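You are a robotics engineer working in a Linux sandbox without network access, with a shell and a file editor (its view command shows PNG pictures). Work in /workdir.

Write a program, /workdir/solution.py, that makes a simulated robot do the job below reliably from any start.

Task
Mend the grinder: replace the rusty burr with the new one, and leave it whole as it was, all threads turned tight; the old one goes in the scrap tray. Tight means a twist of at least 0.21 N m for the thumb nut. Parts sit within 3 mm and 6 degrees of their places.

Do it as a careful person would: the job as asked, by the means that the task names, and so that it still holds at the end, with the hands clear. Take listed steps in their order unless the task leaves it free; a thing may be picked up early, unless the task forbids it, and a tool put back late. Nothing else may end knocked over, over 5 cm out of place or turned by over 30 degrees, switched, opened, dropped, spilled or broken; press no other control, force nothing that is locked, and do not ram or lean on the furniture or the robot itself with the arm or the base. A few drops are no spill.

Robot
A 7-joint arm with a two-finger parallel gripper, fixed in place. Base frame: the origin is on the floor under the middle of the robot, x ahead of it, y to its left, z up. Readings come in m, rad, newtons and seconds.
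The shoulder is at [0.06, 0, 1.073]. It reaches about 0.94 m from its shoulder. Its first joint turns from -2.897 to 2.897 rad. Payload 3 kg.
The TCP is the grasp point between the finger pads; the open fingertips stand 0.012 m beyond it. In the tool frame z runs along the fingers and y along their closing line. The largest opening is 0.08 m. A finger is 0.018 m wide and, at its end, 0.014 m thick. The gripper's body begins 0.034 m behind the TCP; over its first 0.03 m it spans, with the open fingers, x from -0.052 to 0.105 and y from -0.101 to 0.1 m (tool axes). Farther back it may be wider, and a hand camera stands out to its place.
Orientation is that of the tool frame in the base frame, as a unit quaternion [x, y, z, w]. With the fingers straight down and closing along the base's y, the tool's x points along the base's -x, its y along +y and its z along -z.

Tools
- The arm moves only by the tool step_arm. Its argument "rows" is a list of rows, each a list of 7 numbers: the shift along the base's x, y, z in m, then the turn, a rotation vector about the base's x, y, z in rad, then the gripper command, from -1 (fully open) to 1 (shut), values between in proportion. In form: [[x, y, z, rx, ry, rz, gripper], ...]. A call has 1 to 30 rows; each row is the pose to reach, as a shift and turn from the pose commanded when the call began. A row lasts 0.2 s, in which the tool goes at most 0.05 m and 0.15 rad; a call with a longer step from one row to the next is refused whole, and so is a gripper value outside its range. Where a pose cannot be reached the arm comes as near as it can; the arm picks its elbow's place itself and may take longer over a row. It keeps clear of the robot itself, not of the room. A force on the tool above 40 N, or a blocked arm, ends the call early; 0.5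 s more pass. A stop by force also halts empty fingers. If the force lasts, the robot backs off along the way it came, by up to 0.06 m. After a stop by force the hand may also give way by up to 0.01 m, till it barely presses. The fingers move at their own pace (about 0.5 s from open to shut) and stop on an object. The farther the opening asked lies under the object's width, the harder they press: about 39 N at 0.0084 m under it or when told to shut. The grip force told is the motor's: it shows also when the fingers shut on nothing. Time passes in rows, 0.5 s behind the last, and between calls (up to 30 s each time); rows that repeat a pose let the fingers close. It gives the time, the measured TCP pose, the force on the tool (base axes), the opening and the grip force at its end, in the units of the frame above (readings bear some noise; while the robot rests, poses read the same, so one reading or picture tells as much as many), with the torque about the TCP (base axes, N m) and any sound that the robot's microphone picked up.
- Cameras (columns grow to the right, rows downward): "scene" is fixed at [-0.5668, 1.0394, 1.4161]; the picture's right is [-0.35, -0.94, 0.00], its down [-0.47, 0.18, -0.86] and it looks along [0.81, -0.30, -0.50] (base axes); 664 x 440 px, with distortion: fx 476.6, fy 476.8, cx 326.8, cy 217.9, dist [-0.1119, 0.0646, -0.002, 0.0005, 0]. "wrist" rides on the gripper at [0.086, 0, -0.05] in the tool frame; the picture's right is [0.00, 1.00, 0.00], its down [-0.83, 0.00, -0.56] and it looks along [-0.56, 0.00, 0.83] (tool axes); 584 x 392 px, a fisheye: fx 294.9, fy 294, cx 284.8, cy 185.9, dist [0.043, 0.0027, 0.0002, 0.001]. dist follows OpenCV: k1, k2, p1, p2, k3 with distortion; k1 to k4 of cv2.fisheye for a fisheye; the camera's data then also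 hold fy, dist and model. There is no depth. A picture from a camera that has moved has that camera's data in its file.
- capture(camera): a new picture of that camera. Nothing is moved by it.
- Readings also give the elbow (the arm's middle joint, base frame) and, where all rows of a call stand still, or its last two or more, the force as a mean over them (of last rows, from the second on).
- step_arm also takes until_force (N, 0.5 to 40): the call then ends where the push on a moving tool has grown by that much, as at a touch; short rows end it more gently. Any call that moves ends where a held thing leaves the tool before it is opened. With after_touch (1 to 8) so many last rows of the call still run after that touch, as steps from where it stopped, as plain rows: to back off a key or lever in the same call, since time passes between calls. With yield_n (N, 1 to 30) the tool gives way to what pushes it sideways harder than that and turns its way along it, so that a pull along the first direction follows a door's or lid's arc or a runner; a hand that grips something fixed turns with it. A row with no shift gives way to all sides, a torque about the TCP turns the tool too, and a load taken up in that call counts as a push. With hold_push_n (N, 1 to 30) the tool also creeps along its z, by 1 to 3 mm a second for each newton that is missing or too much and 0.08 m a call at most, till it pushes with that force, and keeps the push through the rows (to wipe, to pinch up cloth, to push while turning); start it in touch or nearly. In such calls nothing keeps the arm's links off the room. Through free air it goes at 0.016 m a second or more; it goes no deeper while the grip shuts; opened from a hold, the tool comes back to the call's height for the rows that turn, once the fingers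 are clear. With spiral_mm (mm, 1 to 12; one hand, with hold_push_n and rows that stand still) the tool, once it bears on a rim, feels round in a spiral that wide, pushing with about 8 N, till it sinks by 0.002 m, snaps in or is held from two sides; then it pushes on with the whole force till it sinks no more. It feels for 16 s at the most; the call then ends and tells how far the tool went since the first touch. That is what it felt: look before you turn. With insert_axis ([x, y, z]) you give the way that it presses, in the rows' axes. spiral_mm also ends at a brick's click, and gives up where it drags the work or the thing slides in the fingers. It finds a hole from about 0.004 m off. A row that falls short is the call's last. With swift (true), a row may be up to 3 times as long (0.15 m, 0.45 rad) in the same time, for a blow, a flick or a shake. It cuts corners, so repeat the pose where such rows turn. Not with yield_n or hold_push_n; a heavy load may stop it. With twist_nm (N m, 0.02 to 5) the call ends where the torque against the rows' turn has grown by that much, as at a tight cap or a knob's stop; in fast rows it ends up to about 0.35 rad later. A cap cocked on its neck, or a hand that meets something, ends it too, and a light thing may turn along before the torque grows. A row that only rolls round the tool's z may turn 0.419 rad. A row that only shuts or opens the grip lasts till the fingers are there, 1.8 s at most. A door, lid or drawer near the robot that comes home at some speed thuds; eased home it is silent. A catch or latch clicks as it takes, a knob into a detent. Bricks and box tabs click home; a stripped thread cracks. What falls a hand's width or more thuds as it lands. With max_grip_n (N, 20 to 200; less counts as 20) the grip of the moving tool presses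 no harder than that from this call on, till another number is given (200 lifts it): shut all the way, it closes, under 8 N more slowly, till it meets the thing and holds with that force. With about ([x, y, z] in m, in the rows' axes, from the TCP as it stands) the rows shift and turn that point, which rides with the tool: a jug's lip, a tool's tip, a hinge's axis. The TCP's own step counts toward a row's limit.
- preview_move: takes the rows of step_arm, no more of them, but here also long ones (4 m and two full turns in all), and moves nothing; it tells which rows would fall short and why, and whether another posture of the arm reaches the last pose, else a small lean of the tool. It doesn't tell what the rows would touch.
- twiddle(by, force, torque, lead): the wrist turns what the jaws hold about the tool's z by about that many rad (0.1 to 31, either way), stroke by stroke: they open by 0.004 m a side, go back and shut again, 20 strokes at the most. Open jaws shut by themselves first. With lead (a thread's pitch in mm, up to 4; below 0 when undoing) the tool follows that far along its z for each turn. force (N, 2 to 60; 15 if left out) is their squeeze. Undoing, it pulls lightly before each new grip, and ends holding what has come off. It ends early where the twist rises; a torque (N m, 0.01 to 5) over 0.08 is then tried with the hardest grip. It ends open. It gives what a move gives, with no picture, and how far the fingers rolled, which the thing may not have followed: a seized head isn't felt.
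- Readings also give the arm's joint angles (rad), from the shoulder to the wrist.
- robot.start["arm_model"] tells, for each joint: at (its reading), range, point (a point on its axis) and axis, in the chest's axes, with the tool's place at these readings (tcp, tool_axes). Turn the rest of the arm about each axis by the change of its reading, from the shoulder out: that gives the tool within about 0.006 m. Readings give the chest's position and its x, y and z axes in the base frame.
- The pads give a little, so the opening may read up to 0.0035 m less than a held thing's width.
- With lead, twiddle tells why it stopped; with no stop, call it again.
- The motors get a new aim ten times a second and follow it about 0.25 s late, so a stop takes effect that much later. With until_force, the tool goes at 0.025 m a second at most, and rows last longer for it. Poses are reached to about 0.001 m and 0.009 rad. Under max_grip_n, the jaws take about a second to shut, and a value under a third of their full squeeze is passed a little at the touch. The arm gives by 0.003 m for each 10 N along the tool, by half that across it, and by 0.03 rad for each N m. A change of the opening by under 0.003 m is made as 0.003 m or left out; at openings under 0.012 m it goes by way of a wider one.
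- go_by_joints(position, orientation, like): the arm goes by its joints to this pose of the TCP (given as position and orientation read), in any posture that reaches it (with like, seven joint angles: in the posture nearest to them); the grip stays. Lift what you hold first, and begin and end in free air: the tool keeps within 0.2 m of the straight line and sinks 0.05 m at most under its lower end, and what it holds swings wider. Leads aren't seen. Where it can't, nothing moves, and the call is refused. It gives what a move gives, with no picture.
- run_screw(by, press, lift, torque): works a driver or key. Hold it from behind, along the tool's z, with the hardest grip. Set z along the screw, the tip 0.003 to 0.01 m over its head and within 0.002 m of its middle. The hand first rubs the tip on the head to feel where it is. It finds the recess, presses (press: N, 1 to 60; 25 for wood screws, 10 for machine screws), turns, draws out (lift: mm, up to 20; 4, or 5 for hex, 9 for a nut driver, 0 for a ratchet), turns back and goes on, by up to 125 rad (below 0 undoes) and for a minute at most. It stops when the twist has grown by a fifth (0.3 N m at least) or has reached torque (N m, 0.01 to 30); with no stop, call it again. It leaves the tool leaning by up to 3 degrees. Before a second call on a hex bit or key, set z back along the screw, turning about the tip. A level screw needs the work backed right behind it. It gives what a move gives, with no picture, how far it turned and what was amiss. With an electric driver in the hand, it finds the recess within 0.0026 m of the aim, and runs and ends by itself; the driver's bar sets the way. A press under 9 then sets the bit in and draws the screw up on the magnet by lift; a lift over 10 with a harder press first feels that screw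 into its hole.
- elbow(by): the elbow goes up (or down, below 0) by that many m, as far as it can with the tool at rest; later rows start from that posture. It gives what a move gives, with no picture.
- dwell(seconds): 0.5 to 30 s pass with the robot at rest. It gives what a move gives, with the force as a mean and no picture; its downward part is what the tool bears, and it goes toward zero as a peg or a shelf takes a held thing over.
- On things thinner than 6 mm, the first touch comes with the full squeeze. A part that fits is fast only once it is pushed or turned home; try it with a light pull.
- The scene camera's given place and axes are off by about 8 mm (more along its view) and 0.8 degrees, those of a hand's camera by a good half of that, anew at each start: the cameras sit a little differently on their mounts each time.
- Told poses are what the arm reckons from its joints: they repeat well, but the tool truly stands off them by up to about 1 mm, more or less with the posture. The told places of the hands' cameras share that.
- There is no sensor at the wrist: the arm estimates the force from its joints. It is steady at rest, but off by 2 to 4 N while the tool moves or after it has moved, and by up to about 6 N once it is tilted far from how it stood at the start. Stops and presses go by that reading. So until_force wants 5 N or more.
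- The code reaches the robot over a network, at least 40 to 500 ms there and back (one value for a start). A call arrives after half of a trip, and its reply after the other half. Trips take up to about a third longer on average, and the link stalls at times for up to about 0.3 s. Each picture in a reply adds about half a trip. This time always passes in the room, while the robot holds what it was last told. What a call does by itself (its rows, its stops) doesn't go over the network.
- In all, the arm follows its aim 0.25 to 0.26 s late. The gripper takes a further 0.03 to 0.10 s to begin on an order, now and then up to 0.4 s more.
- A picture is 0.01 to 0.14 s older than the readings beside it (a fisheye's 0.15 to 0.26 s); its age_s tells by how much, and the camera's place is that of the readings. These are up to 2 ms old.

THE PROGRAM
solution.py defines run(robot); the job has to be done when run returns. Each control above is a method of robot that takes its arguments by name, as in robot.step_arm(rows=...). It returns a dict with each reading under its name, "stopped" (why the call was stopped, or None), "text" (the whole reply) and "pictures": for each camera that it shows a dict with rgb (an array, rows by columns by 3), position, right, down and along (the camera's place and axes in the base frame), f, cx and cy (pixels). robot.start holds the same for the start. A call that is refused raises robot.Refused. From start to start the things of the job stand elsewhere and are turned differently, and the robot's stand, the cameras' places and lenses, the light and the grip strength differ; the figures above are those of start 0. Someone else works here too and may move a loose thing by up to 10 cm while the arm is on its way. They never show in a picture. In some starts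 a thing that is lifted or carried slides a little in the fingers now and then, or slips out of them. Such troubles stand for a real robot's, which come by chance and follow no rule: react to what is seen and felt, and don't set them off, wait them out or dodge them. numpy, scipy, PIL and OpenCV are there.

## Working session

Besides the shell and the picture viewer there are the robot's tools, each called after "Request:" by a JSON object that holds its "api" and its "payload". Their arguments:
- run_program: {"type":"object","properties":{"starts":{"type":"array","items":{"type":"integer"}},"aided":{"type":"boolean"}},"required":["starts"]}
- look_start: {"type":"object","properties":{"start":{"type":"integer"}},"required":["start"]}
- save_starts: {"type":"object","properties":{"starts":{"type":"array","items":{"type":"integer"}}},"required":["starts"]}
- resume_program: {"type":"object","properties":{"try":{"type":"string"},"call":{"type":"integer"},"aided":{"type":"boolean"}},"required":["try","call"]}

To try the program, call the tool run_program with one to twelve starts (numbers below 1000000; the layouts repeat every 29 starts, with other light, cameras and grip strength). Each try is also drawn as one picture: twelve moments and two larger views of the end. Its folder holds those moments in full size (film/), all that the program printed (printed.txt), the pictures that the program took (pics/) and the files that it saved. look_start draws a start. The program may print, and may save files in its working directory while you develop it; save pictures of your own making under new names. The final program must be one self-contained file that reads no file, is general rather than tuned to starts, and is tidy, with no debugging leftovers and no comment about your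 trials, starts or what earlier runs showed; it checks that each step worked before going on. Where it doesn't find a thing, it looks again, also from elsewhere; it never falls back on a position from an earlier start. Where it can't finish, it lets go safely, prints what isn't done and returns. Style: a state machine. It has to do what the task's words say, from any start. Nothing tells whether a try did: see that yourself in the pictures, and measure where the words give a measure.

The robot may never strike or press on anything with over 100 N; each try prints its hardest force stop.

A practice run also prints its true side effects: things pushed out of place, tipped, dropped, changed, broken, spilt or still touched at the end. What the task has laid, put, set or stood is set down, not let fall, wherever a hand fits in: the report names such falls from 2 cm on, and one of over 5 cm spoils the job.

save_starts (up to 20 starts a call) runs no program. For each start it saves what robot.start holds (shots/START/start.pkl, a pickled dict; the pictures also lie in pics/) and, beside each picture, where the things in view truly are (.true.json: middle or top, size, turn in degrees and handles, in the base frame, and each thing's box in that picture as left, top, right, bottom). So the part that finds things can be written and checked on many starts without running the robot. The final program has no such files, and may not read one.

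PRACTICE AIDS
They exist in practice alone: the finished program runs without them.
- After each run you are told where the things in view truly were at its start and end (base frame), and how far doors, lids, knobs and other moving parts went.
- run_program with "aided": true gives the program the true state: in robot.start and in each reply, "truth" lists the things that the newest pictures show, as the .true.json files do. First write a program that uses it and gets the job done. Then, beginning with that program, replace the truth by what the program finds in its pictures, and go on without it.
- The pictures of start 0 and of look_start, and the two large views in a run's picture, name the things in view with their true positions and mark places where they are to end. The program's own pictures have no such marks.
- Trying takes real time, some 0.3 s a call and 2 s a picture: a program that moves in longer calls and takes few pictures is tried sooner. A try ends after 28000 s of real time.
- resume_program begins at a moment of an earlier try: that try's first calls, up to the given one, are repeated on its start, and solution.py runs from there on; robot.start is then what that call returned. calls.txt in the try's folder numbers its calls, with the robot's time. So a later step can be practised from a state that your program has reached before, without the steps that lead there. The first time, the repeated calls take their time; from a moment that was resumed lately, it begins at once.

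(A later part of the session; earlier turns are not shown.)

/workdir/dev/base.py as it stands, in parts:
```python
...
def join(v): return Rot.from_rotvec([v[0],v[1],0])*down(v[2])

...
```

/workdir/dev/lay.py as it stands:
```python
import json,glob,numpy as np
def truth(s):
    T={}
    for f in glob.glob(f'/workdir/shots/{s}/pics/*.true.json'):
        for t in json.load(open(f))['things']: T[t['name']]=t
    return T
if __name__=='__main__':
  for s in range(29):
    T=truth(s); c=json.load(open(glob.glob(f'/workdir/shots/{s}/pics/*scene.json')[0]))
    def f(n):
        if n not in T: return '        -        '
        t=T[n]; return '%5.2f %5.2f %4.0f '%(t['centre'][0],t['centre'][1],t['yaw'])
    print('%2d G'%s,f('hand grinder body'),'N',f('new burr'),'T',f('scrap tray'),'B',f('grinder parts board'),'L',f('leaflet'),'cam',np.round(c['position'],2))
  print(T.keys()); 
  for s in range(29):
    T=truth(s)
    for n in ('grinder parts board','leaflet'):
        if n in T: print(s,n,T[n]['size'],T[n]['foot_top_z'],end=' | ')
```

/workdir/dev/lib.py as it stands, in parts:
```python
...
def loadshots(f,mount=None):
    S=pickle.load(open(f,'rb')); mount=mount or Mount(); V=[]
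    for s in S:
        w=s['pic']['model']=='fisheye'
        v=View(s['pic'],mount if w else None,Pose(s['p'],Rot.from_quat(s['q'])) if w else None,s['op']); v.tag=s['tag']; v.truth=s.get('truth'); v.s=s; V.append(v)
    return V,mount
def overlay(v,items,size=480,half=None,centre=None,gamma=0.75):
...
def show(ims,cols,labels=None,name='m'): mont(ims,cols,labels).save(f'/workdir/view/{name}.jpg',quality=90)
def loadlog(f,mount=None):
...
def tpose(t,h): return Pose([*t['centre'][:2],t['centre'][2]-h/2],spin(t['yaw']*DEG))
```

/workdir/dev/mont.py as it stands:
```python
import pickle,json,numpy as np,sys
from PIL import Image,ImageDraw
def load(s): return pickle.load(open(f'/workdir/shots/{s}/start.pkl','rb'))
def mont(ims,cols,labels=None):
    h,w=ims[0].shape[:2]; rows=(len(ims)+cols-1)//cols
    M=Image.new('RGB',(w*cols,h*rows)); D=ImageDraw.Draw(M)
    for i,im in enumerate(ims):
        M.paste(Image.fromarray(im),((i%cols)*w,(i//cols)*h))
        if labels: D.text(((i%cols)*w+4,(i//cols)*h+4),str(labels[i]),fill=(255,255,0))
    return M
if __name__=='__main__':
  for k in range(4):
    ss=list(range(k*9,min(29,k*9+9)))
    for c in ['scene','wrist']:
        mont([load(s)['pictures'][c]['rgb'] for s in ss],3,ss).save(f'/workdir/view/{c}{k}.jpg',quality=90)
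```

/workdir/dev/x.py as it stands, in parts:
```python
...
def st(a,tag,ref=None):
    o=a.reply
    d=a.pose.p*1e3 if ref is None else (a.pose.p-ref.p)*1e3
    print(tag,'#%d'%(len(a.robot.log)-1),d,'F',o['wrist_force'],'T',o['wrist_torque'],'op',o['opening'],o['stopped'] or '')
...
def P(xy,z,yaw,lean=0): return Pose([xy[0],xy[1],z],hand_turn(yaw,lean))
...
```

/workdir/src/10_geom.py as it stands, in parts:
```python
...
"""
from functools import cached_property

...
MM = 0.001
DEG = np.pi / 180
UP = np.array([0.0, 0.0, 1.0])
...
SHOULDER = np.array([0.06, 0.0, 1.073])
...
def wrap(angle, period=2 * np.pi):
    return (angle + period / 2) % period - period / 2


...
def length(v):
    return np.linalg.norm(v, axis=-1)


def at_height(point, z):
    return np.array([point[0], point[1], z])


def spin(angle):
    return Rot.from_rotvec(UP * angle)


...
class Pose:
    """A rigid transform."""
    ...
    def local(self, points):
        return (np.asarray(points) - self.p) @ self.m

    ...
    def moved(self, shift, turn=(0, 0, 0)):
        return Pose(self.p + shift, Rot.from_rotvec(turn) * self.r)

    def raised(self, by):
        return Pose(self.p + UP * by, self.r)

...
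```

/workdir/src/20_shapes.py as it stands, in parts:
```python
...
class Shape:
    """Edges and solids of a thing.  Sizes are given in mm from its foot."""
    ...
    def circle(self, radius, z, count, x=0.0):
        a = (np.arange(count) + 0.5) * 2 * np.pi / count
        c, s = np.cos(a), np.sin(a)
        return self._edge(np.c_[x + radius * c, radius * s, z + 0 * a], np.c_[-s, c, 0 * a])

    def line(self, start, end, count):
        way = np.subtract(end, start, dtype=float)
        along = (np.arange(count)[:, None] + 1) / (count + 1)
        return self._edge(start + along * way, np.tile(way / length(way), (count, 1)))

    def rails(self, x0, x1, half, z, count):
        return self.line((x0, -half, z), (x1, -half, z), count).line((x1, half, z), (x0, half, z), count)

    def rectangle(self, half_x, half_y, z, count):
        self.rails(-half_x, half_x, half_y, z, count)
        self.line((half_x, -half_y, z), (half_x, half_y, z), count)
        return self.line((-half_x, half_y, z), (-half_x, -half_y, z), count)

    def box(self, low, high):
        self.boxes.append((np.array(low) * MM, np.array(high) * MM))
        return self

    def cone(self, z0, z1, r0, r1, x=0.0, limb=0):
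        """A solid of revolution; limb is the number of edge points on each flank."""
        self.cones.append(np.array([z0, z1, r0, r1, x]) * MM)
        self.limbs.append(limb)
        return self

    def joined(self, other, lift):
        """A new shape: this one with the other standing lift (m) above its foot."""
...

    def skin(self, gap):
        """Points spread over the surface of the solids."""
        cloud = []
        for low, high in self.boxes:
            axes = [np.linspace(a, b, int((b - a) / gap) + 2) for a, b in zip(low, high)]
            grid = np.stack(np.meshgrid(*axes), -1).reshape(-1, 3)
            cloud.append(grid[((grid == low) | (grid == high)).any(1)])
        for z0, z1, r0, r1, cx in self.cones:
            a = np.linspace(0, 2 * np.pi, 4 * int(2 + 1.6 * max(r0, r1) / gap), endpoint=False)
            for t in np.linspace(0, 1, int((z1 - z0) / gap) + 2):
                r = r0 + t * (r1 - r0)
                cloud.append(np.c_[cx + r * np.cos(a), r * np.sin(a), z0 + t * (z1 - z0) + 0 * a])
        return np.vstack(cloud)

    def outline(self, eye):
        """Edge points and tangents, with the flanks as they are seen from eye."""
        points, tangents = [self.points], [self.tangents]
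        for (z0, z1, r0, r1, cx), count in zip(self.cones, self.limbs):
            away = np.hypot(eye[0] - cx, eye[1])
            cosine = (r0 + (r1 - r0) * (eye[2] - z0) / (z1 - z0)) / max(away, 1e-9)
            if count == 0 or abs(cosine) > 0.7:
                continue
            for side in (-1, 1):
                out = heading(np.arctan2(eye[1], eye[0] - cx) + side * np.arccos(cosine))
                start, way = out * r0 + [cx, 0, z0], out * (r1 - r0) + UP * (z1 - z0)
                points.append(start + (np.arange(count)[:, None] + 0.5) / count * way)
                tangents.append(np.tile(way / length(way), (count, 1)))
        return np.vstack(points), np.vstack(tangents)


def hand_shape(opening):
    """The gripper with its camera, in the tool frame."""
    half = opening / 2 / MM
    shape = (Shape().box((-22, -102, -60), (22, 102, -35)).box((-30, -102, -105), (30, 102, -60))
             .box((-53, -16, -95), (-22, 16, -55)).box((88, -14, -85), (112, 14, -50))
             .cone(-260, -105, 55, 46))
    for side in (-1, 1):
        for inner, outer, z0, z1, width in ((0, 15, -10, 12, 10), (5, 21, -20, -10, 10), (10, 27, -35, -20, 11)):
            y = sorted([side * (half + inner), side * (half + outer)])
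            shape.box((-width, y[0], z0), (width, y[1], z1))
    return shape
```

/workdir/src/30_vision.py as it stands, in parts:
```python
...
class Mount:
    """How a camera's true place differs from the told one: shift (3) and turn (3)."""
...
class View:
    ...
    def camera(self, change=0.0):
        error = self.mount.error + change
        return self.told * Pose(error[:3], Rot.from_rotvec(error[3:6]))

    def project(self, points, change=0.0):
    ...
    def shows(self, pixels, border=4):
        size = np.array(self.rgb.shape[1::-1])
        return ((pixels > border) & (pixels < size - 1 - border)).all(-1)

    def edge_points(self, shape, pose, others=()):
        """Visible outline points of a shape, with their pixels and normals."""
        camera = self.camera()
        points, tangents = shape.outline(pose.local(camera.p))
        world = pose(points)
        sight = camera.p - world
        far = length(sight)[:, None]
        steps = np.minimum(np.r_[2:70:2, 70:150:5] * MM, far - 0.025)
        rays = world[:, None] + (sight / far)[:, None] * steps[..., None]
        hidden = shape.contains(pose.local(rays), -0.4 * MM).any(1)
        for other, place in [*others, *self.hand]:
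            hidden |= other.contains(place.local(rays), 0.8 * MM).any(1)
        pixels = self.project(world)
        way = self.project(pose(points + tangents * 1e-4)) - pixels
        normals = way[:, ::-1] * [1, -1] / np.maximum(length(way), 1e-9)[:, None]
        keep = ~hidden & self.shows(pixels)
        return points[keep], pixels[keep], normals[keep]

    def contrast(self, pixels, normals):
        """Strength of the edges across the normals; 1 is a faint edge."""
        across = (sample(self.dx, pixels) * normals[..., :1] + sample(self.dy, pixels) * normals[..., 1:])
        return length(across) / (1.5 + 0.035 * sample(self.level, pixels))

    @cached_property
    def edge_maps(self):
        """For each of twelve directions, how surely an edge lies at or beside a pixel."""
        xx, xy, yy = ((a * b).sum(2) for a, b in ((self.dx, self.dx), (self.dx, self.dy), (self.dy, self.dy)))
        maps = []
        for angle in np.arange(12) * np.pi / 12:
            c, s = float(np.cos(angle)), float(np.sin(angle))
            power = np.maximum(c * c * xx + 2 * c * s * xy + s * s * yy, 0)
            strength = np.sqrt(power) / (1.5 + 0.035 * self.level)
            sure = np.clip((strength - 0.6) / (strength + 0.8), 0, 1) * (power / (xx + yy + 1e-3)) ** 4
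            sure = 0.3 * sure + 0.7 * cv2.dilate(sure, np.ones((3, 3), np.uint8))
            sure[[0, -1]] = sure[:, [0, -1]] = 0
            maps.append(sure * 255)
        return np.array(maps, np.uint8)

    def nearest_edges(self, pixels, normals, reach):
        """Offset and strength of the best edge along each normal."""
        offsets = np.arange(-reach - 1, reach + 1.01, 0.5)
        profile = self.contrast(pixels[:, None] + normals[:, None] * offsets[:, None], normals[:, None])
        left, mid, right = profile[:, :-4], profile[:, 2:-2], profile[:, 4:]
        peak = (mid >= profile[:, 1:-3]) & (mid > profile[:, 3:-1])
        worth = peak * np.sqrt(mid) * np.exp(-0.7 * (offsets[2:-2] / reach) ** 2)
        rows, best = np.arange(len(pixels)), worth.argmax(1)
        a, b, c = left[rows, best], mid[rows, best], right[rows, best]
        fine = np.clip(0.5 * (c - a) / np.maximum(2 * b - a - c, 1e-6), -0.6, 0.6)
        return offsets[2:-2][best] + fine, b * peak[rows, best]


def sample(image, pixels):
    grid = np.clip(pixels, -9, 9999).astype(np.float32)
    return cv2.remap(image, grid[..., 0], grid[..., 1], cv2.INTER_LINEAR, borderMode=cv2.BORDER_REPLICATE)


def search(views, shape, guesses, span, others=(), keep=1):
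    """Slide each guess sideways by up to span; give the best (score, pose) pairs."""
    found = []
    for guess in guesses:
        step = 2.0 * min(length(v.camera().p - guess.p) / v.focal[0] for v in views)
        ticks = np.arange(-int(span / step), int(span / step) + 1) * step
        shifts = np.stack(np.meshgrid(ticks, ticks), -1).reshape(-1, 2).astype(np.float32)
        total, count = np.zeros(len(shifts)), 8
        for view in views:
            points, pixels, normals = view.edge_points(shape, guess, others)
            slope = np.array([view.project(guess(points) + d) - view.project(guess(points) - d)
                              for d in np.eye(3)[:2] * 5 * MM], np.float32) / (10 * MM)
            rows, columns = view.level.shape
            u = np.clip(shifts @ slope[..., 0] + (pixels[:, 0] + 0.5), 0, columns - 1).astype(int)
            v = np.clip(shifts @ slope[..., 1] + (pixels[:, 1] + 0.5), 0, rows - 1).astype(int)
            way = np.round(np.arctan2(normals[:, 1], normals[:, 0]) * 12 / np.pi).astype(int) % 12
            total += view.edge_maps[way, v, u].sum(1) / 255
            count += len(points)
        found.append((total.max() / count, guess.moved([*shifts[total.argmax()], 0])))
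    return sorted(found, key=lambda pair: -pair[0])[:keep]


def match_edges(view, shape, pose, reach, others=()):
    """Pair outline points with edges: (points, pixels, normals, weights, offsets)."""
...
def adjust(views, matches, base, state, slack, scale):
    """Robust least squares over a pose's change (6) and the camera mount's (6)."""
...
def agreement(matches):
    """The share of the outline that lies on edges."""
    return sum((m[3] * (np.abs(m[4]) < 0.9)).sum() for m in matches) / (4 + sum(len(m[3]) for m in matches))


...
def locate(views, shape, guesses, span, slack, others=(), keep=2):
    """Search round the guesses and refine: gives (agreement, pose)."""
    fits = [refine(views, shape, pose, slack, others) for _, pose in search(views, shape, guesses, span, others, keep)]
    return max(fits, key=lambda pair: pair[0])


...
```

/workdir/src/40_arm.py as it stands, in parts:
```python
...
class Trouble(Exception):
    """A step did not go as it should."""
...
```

View /workdir/view/m.jpg

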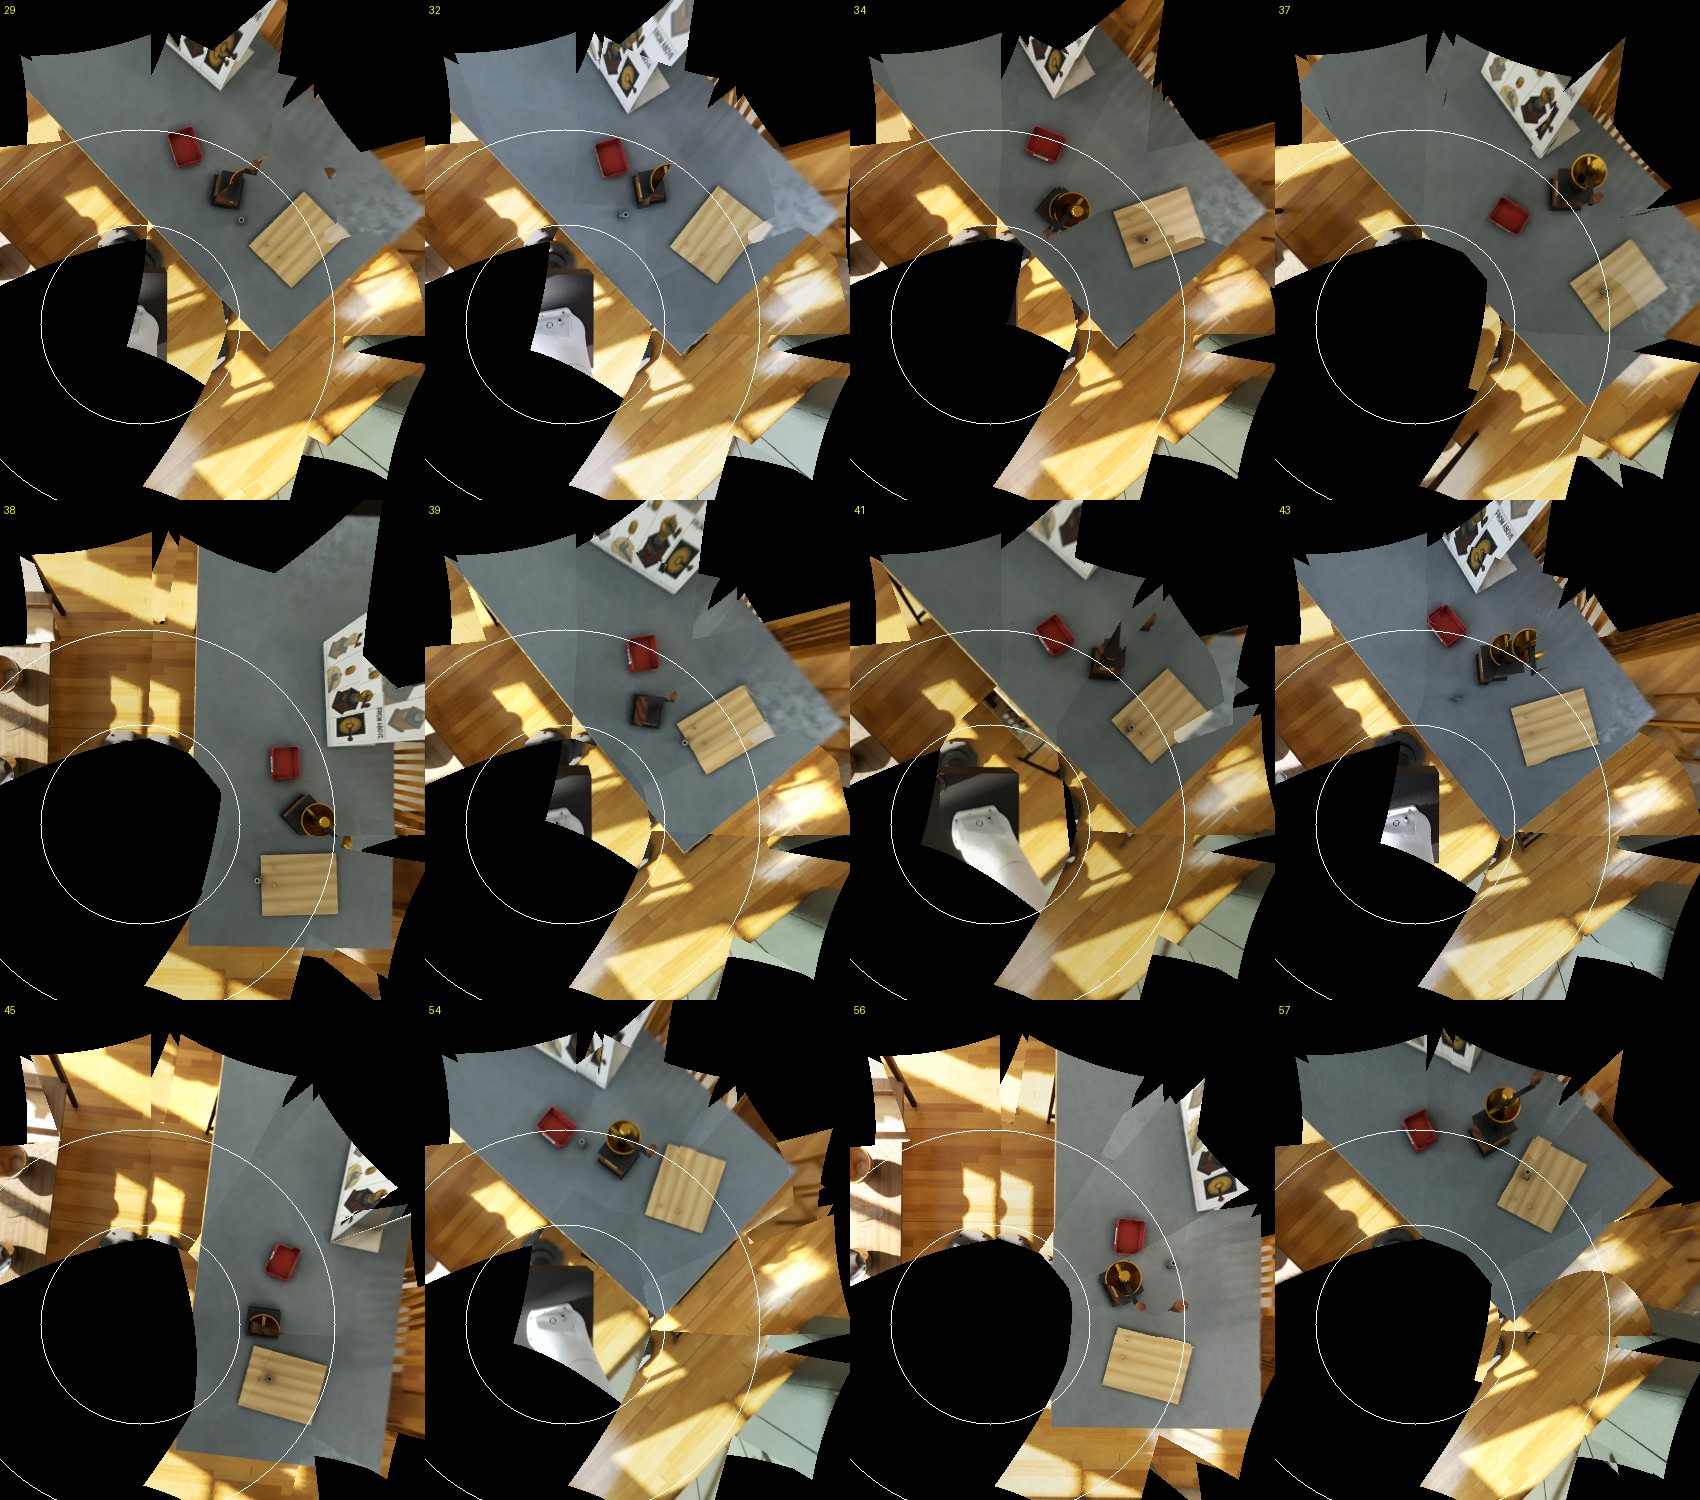

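```bash
cd /workdir && cat > src/25_things.py <<'E'
BODY = (Shape().rectangle(56, 56, 81, 20).rectangle(62.3, 62.3, 6, 6).circle(29, 88, 24).circle(3, 180, 8)
        .box((-62, -62, 0), (62, 62, 6)).box((-52, -52, 0), (52, 52, 78)).box((-55.5, -55.5, 78), (55.5, 55.5, 81))
        .cone(81, 88, 29, 29).cone(88, 167, 5.3, 5.3, limb=6).cone(168, 180, 3, 3, limb=4))
BURR = (Shape().circle(6, 30, 24).circle(9.3, 30, 24).circle(14.6, 16, 16).circle(14.6, 0.5, 24).circle(6, 0, 24)
        .cone(0, 16, 14.6, 14.6, limb=4).cone(16, 30, 14.6, 9.3, limb=4))
RING = (Shape().circle(12.5, 32, 40).circle(24.8, 31.5, 40).circle(24.8, 0.5, 40).circle(17, 0, 40)
        .cone(0, 31.5, 24.8, 24.8, limb=8))
HOPPER = (Shape().circle(48.14, 44.2, 60).circle(44.8, 44.2, 60).circle(11, 48, 16).circle(6.2, 48, 16)
          .circle(29, 0, 30).rails(-44, -12, 4.3, 42.7, 7).rails(12, 44, 4.3, 42.7, 7)
          .cone(0, 14, 29, 29, limb=3).cone(14, 30, 29, 42).cone(30, 42.5, 42, 48).cone(42, 48, 11, 11))
CRANK = (Shape().rectangle(11, 11, 13, 4).rectangle(4.5, 4.5, 13, 3).rails(-11, 11, 11, 0, 3).rails(11, 75, 6.1, 3.5, 18)
         .box((-11, -11, 0), (11, 11, 13)).box((11, -6, 0), (94, 6, 3.5))
         .cone(4, 20, 6, 12.5, x=84).cone(20, 33, 13, 13, x=84).cone(33, 38, 13, 7, x=84))
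NUT = (Shape().circle(11.07, 18, 30).circle(13.7, 15, 20).circle(13.7, 0.5, 24).circle(3, 0, 10)
       .cone(0, 15, 13.7, 13.7, limb=4).cone(15, 18, 13.7, 11))
BOARD = Shape().rectangle(120, 150, 8, 30).box((-120, -150, 0), (120, 150, 8))
TRAY = Shape().rectangle(65, 50, 28, 16).box((-65, -50, 0), (65, 50, 4))


E
cat > dev/t3.py <<'E'
from lib import *
m=Mount()
V,_,T=loadlog('/workdir/data/log012.pkl',m); E3,_=loadshots('/workdir/data/e3.pkl',m); E4,_=loadshots('/workdir/data/e4.pkl',m)
S1=BODY.joined(BURR,.084); S2=BODY.joined(RING,.084); S3=BODY.joined(HOPPER,.108); S5=S3.joined(CRANK,.156).joined(NUT,.169)
items=[(V[0],S5),(V[3],S5),(V[6],S5),(V[52],S3),(V[55],S3),(V[74],S2),(V[77],S2),(V[96],S1),(E3[9],S3),(E3[10],S3),(E3[15],S2),(E3[16],S2),(E4[1],S2),(E4[17],BODY)]
G=Pose([.305,.6148,.72],spin(-31*DEG))
ms=[]
for v,s in items:
    _,p=locate([v],s,[G.raised(d*MM) for d in range(-9,10,3)],.02,[9*MM]*3+[DEG,DEG,3*DEG]); ms.append(match_edges(v,s,p,1.5))
vs=[v for v,s in items]; st=np.zeros(12); sl=np.array([.01,.01,.0005,0,0,.1]+[.008]*3+[DEG]*3)
for sc in (20,4,1.5,.8,.8):
    m.error=np.zeros(6); st=adjust(vs,ms,G,st,sl,sc); m.error=st[6:]; P=G.moved(st[:3],st[3:6])
    if sc<4: ms=[match_edges(v,s,P,2.) for v,s in items]
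if __name__=='__main__':
  print(agreement(ms),st[:3]/MM,st[5]/DEG,m.error*1e3)
  ims=[]
  def f(v,s,p,o=()):
    q,Q=locate([v],s,[p],.006,[.004,.004,.0003,0,0,.05],o); print('%.2f'%q,(Q.p-p.p)/MM); ims.append(overlay(v,[(s,Q)],430))
  f(E4[16],BURR,Pose([.11,.58,.72])); f(E4[19],BURR,Pose([.521,.561,.728])); f(V[121],BURR,Pose([.521,.561,.728])); f(V[27],NUT,Pose([.4,.4,.72]))
  f(V[93],RING,Pose([.28,.42,.72])); f(E3[16],RING,P.raised(.084),[(BODY,P)]); f(V[49],CRANK,Pose([.56,.421,.728],spin(-59*DEG))); f(V[71],HOPPER,Pose([.66,.52,.728],spin(-58*DEG)))
  f(E4[17],BODY,P); f(V[99],S1,P); f(E3[10],HOPPER,P.raised(.108)); f(V[3],S5,P)
  show(ims,4)
E
cd dev && python3 t3.py
```

```text
0.745422946283855 [-0.12  0.52  0.55] 0.0531394220327545 [-3.23  1.06 -5.83 -6.65  1.09  0.95]
0.79 [-0.11  0.06  0.33]
0.62 [ 0.12 -0.16  0.48]
0.55 [0.39 0.41 0.12]
0.73 [ 0.63  0.21 -0.06]
0.51 [ 0.09  0.28 -0.31]
0.66 [-0.79 -0.99  0.06]
0.66 [ 0.29 -0.01 -0.19]
0.86 [0.06 0.53 0.46]
0.60 [ 0.48  0.96 -0.04]
0.74 [ 0.68 -0.6  -0.23]
0.67 [ 0.09  0.3  -0.03]
0.76 [-0.04 -0.03 -0.19]
```

View /workdir/view/m.jpg

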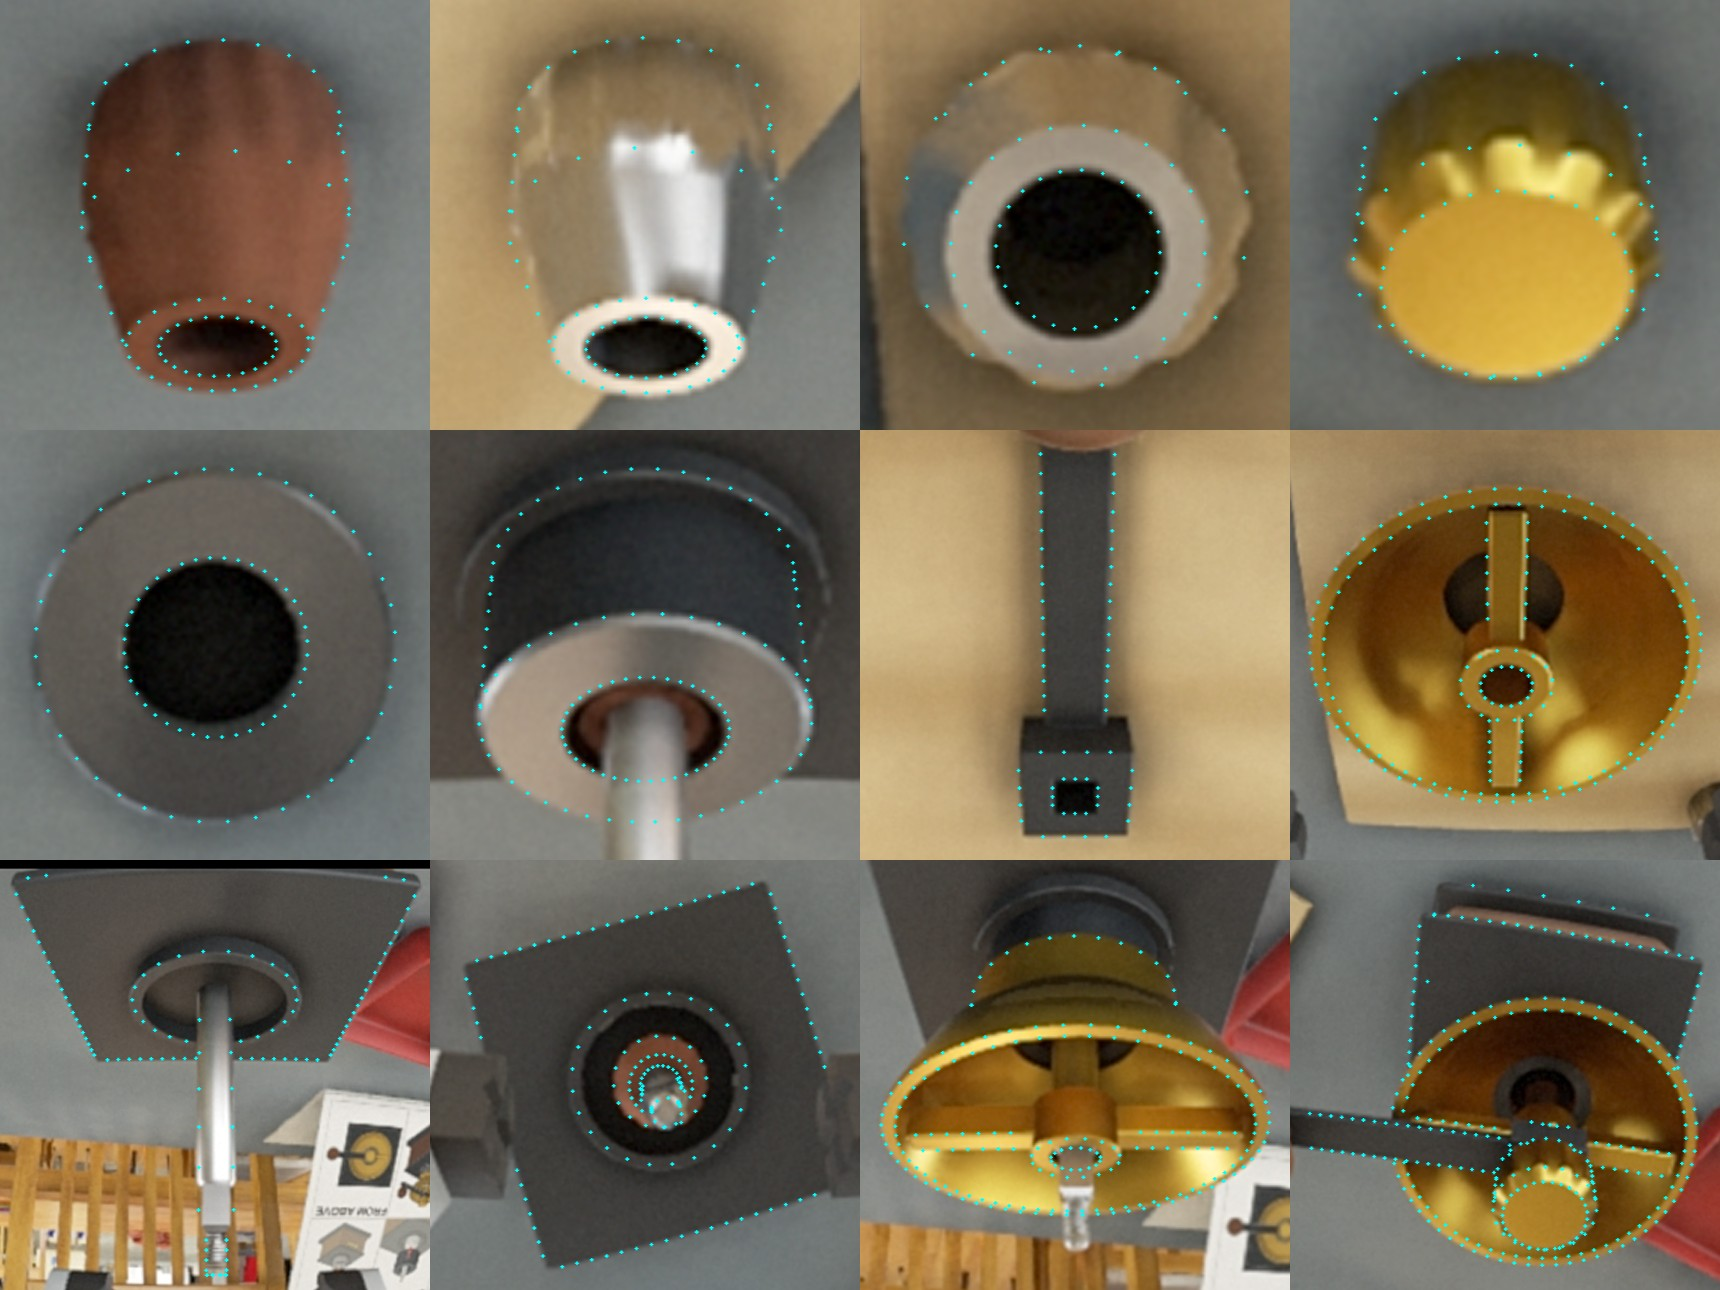

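```bash
cd /workdir && python3 - <<'E'
s=open('src/20_shapes.py').read()
a=s.index("    def skin(self, gap):"); b=s.index("    def outline(")
s=s[:a]+'''    @cached_property
    def solids(self):
        """For each solid, points spread over its surface."""
        clouds, gap = [], 9 * MM
        for low, high in self.boxes:
            axes = [np.linspace(a, b, int((b - a) / gap) + 2) for a, b in zip(low, high)]
            grid = np.stack(np.meshgrid(*axes), -1).reshape(-1, 3)
            clouds.append(grid[((grid == low) | (grid == high)).any(1)])
        for z0, z1, r0, r1, cx in self.cones:
            a, t = np.meshgrid(np.linspace(0, 2 * np.pi, 4 * int(3 + 1.2 * max(r0, r1) / gap), endpoint=False),
                               np.linspace(0, 1, int((z1 - z0) / gap) + 2))
            r = r0 + t * (r1 - r0)
            clouds.append(np.stack([cx + r * np.cos(a), r * np.sin(a), z0 + t * (z1 - z0)], -1).reshape(-1, 3))
        return clouds

    @cached_property
    def skin(self):
        return np.vstack(self.solids)

    @cached_property
    def middle(self):
        return (self.skin.min(0) + self.skin.max(0)) / 2

'''+s[b:]
s=s.replace('''def hand_shape(opening):
    """The gripper with its camera, in the tool frame."""''','''@lru_cache(maxsize=32)
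def hand_shape(opening):
    """The gripper with its camera, in the tool frame."""''')
open('src/20_shapes.py','w').write(s.rstrip()+'\n\n\n')
s=open('src/10_geom.py').read()
s=s.replace("import cached_property","import cached_property, lru_cache")
open('src/10_geom.py','w').write(s)
s=open('src/30_vision.py').read()
s=s.replace('''    def edge_points(self, shape''','''    def cover(self, things):
        """The pixels on which the (shape, pose) pairs appear."""
        mask = np.zeros(self.level.shape, np.uint8)
        for shape, pose in things:
            for cloud in shape.solids:
                points = pose(cloud)
                points = points[self.camera().local(points)[:, 2] > 0.015]
                if len(points):
                    cv2.fillConvexPoly(mask, cv2.convexHull(self.project(points).astype(np.int32)), 1)
        return mask > 0

    @cached_property
    def clear(self):
        """The pixels that the hand does not hide."""
        return ~grown(self.cover(self.hand), 14)

    @cached_property
    def colour(self):
        """Logarithms of red over green, of blue over green and of the brightness."""
        soft = cv2.GaussianBlur(self.rgb, (0, 0), 1.0) + 8
        return np.log(np.dstack([soft[..., 0] / soft[..., 1], soft[..., 2] / soft[..., 1], soft.mean(2)]))

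    @cached_property
    def oddity(self):
        """How much each pixel differs from its wider surroundings."""
        around = cv2.medianBlur(self.rgb.astype(np.uint8), 61).astype(np.float32)
        return np.abs(np.log((cv2.GaussianBlur(self.rgb, (0, 0), 1.0) + 15) / (around + 15))).max(2)

    def edge_points(self, shape''')
s=s.replace('''def search(views''','''def grown(image, radius):
    disc = cv2.getStructuringElement(cv2.MORPH_ELLIPSE, (2 * radius + 1, 2 * radius + 1))
    return cv2.dilate(image.astype(np.float32), disc).astype(image.dtype)


def search(views''')
open('src/30_vision.py','w').write(s)
E
cat > src/25_things.py <<'E'
BODY = (Shape().rectangle(56, 56, 81, 20).rectangle(62.3, 62.3, 6, 6).circle(26, 88, 30)
        .box((-62, -62, 0), (62, 62, 6)).box((-52, -52, 0), (52, 52, 78)).box((-55.5, -55.5, 78), (55.5, 55.5, 81))
        .cone(81, 88, 30, 30).cone(88, 167, 5.3, 5.3, limb=6).cone(168, 180, 3, 3, limb=4))
BURR = (Shape().circle(6.2, 30, 24).circle(9.6, 30, 24).circle(14.6, 16, 12).circle(14.6, 0.5, 24).circle(6.2, 0, 24)
        .cone(0, 16, 14.6, 14.6, limb=4).cone(16, 30, 14.4, 9.6, limb=4))
RING = (Shape().circle(12, 32, 40).circle(24.8, 31.5, 40).circle(24.8, 0.5, 40).circle(17, 0, 40)
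        .cone(0, 31.5, 24.8, 24.8, limb=8))
HOPPER = (Shape().circle(48.14, 44.2, 60).circle(44.8, 44.2, 60).circle(11, 48, 16).circle(6.2, 48, 16)
          .circle(29, 0, 30).rails(-44, -12, 4.3, 42.7, 7).rails(12, 44, 4.3, 42.7, 7)
          .cone(0, 14, 29, 29, limb=3).cone(14, 30, 29, 42).cone(30, 42.5, 42, 48).cone(42, 48, 11, 11))
CRANK = (Shape().rectangle(11, 11, 13, 4).rectangle(4.5, 4.5, 13, 3).rectangle(11, 11, 0, 4).rails(11, 75, 6.1, 3.5, 16)
         .box((-11, -11, 0), (11, 11, 13)).box((11, -6, 0), (94, 6, 3.5))
         .cone(4, 20, 6, 12.5, x=84).cone(20, 33, 13, 13, x=84).cone(33, 38, 13, 7, x=84))
NUT = (Shape().circle(11.07, 18, 30).circle(13.7, 15, 12).circle(13.5, 0.5, 24).circle(3, 0, 10)
       .cone(0, 15, 13.6, 13.6, limb=4).cone(15, 18, 13.6, 11))
BOARD = Shape().rectangle(120, 150, 8, 30).box((-120, -150, 0), (120, 150, 8))
TRAY = (Shape().rails(-55, 55, 50, 28, 18).line((65, -40, 28), (65, 40, 28), 14).line((-65, -40, 28), (-65, 40, 28), 14)
        .box((-65, -50, 0), (65, 50, 4)).box((-65, -50, 0), (65, -47, 28)).box((-65, 47, 0), (65, 50, 28))
        .box((-65, -50, 0), (-62, 50, 28)).box((62, -50, 0), (65, 50, 28)))


E
cat > src/35_site.py <<'E'

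# ------------------------------------------------------------------- table

CELL = 0.005
CELLS = 440
TICKS = (np.arange(CELLS) - CELLS / 2) * CELL
GRID = np.stack(np.meshgrid(TICKS, TICKS, [0.0]), -1)[:, :, 0]


def cells_of(points):
    return np.clip(np.round(points[..., :2] / CELL + CELLS / 2), 0, CELLS - 1).astype(np.int32)


def read_map(chart, points):
    cells = cells_of(points)
    return chart[cells[..., 1], cells[..., 0]]


def patches(mask):
    """The connected parts of a mask, the largest first."""
    labels, _ = ndimage.label(mask)
    sizes = np.bincount(labels.ravel())[1:]
    return [labels == index + 1 for index in np.argsort(-sizes)[:4]]


def summits(chart, least, count):
    """The places of a map's highest local maxima."""
    peak = (chart >= grown(chart, 5)) & (chart > least)
    return list(GRID[peak][np.argsort(-chart[peak])[:count]])


def filled_hull(cells):
    return cv2.fillConvexPoly(np.zeros((CELLS, CELLS), np.uint8), cv2.convexHull(cells), 1) > 0


class Table:
    """Maps of the table top, laid out from pictures."""

    def __init__(self, views, level):
        self.level = level
        pixels = np.vstack([view.colour[view.clear][::7] for view in views])
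        grey = (length(pixels[:, :2]) < 0.3) & (np.abs(pixels[:, 2] - 4.8) < 0.55)
        if grey.sum() < 500:
            raise Trouble("the table is not in sight")
        self.colour = np.median(pixels[grey], 0)
        self.bare = self.laid(views, [self.shows_bare(view) for view in views], 0.0) > 0.3
        self.top = filled_hull(cells_of(GRID[grown(patches(~grown(~self.bare, 4))[0], 3)]))

    def shows_bare(self, view):
        off = view.colour - self.colour
        return (length(off[..., :2]) < 0.15) & (off[..., 2] > -0.4) & (off[..., 2] < 0.45)

    def laid(self, views, images, height, hidden=()):
        """The mean of the images, projected on a plane at that height over the top."""
        total, weight = np.zeros((CELLS, CELLS)), np.full((CELLS, CELLS), 1e-3)
        plane = GRID + UP * (self.level + height)
        for view, image in zip(views, images):
            pixels = view.project(plane)
            clear = view.clear & ~grown(view.cover(hidden), 3)
            share = view.shows(pixels) * sample(clear.astype(np.float32), pixels) / length(plane - view.camera().p) ** 3
            total += share * sample(image.astype(np.float32), pixels)
            weight += share
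        return (total / weight).astype(np.float32)

    def dark_places(self, views):
        """Where something as dark and as big as the grinder stands."""
        dark = self.laid(views, [(view.colour - self.colour)[..., 2] < -0.4 for view in views], 0.05)
        return summits(cv2.GaussianBlur(dark * self.top, (0, 0), 6), 0.15, 4)

    def oblong(self, views, test, height):
        """The pose of the largest patch whose colour passes the test; x runs along its longer side."""
        chart = self.laid(views, [test(*np.moveaxis(view.colour - self.colour, 2, 0)) for view in views], height)
        found = patches(~grown(~((chart > 0.45) & self.top), 2))
        if not found:
            return None
        corners = cv2.boxPoints(cv2.minAreaRect(GRID[found[0]][:, :2].astype(np.float32)))
        side = max(corners[1] - corners[0], corners[2] - corners[1], key=length)
        return Pose([*corners.mean(0), self.level], spin(np.arctan2(side[1], side[0])))

    def odd_places(self, views, known, count):
        """Where small things lie that are none of the known (shape, pose) pairs."""
        odd = self.laid(views, [np.clip(view.oddity - 0.15, 0, 1) for view in views], 0.025, known)
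        return summits(cv2.GaussianBlur(odd * self.top, (0, 0), 1.6) * (length((GRID - SHOULDER)[..., :2]) < 0.92),
                       0.025, count)


def is_red(red, blue, _):
    return (red > 0.7) & (blue > -0.35)


def is_wood(red, blue, light):
    return (red > 0.05) & (red < 0.55) & (blue < -0.2) & (blue > -0.85) & (light > -0.15)

E
cat > dev/t4.py <<'E'
from lib import *
from lay import truth
S5=BODY.joined(HOPPER,.108).joined(CRANK,.156).joined(NUT,.169)
def best_views(views,p,n):
    ok=[v for v in views if v.shows(v.project(p),25) and v.clear[tuple(v.project(p).astype(int)[::-1])]]
    return sorted(ok,key=lambda v:length(v.camera().p-p))[:n]
ims=[];Ls=[];B=[]
for f in sorted(glob.glob('/workdir/data/sur_*.pkl')):
    V,m,T=loadlog(f); V=list(V.values()); t0=time.time()
    tb=Table(V,.72); G=tpose(T['hand grinder body'],.18); N=tpose(T['new burr'],.03)
    R=[]
    for p in tb.dark_places(V):
        vs=best_views(V,at_height(p,.85),1)
        if vs: R.append(locate(vs,S5,[Pose(at_height(p,.72),spin(a*DEG)) for a in range(0,360,10)],.06,[.01,.01,.005,0,0,.2],keep=3))
    R.sort(key=lambda x:-x[0]); q,P=R[0]
    print(f[-6:-4],'G',np.array([r[0] for r in R]),(P.p-G.p)/MM,'%.1f'%(wrap(P.yaw-G.yaw)/DEG),end=' ')
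    th=[(S5,P)]
    for test,S,h in((is_red,TRAY,.015),(is_wood,BOARD,.008)):
        g=tb.oblong(V,test,h); q,Q=locate(best_views(V,g.p,1),S,[g*Pose(r=spin(a*DEG+(S is BOARD)*np.pi/2)) for a in(-6,-3,0,3,6)],.025,[.01,.01,.002,0,0,.1],[(S5,P)]); print('%.2f'%q,end=' '); th.append((S,Q))
        if S is TRAY: print((Q.p-T['mill scrap']['top'])[:2]/MM,end=' ')
    C=tb.odd_places(V,th[:1],12); R=[]
    for p in C:
        vs=best_views(V,at_height(p,.74),1)
        q,Q=locate(vs,BURR,[Pose(at_height(p,.724))],.02,[.01,.01,.004,.2,.2,0]) if vs else (0,0)
        R.append('%.2f%s'%(q,'*' if length((p-N.p)[:2])<.025 else ''))
    print(' '.join(R),'%.1fs'%(time.time()-t0))
    im=np.dstack([tb.bare*120+tb.top*80]*3).astype(np.uint8)
    for p in C: cv2.circle(im,tuple(cells_of(p).tolist()),3,(255,0,0),1)
    ims.append(im[::-1][:330,110:].copy()); Ls.append(f[-6:-4])
    xs=np.arange(-.13,.13,.001); ys=np.arange(-.165,.165,.001); pts=th[2][1](np.stack(np.meshgrid(xs,ys,[.014]),-1)[:,:,0]); v=best_views(V,th[2][1].p,1)[0]
    b=np.zeros((330,330,3),np.uint8); b[:,:260]=sample(v.rgb,v.project(pts))[:330,:260]; B.append(b)
show(ims+B[:3],5,Ls+['']*3)
E
cd dev && python3 t4.py
```

```text
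29 G [0.77 0.23] [1.72 1.15 3.88] -0.1 0.85 [2.8  3.28] 0.96 0.33 0.44 0.49 0.37 0.26 0.28 0.30 0.26 0.51* 0.21 0.31 0.20 2.2s
32 G [0.67 0.21] [ 4.78 -0.64  7.45] -0.5 0.79 [6.14 2.72] 0.97 0.40 0.37 0.47 0.24 0.40 0.25 0.28 0.26 0.00 0.62* 0.37 0.22 2.1s
34 G [0.75 0.26] [ 0.39  3.14 -4.85] 0.1 0.90 [ 0.37 -1.  ] 0.83 0.28 0.45 0.41 0.38 0.30 0.31 0.64* 0.21 0.30 0.32 0.32 0.24 2.2s
37 G [0.65 0.22] [  0.58 -15.04   6.24] -0.4 0.74 [ -2.69 -11.59] 0.97 0.00 0.65 0.36 0.36 0.47 0.57 0.30 0.39 0.35 0.40 0.21 0.25 2.2s
38 G [0.78 0.23 0.14] [-6.55 -3.08 -0.46] -0.3 0.72 [-4.89 -6.05] 0.96 0.63 0.43 0.43 0.43 0.46 0.45 0.32 0.50 0.24 0.31 0.29 0.76* 2.5s
39 G [0.71 0.37 0.21] [-4.8  -3.87  2.44] -0.1 0.78 [ -1.33 -10.17] 0.92 0.41 0.45 0.44 0.42 0.23 0.28 0.22 0.33 0.44* 0.15 0.31 0.34 2.5s
41 G [0.37 0.22] [-36.13 460.3    0.78] -129.8 0.79 [ 3.37 -7.08] 0.94 0.32 0.53 0.29 0.43 0.50 0.36 0.29 0.28 0.00 0.30 0.26 0.62* 2.0s
43 G [0.78 0.35 0.26] [ -2.27 -11.37  -1.66] 0.5 0.75 [ -1.07 -14.41] 0.97 0.45 0.55 0.46 0.47 0.33 0.31 0.26 0.30 0.81* 0.48 0.45 0.42 2.3s
45 G [0.81 0.38 0.19] [-0.83  2.55  5.15] 0.6 0.74 [-0.35 -1.12] 0.97 0.36 0.36 0.49 0.44 0.30 0.41 0.35 0.22 0.21 0.68* 0.19 0.26 2.5s
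54 G [0.54 0.2  0.19] [ 0.18  2.17 -2.15] -0.3 0.82 [ 2.68 -0.35] 0.97 0.32 0.40 0.35 0.38 0.25 0.28 0.32 0.34 0.28 0.26 0.00 0.00 2.4s
56 G [0.73 0.29 0.25] [-8.8  -1.9  11.56] -1.1 0.71 [ 3.71 -4.61] 0.97 0.50 0.35 0.44 0.47 0.24 0.30 0.22 0.11 0.28 0.28 0.62* 0.17 2.4s
57 G [0.64 0.4 ] [-1.03  3.29  4.59] -0.6 0.72 [-1.53 -1.2 ] 0.97 0.44 0.44 0.48 0.42 0.26 0.00 0.34 0.22 0.60* 0.00 0.40 0.31 2.0s
```

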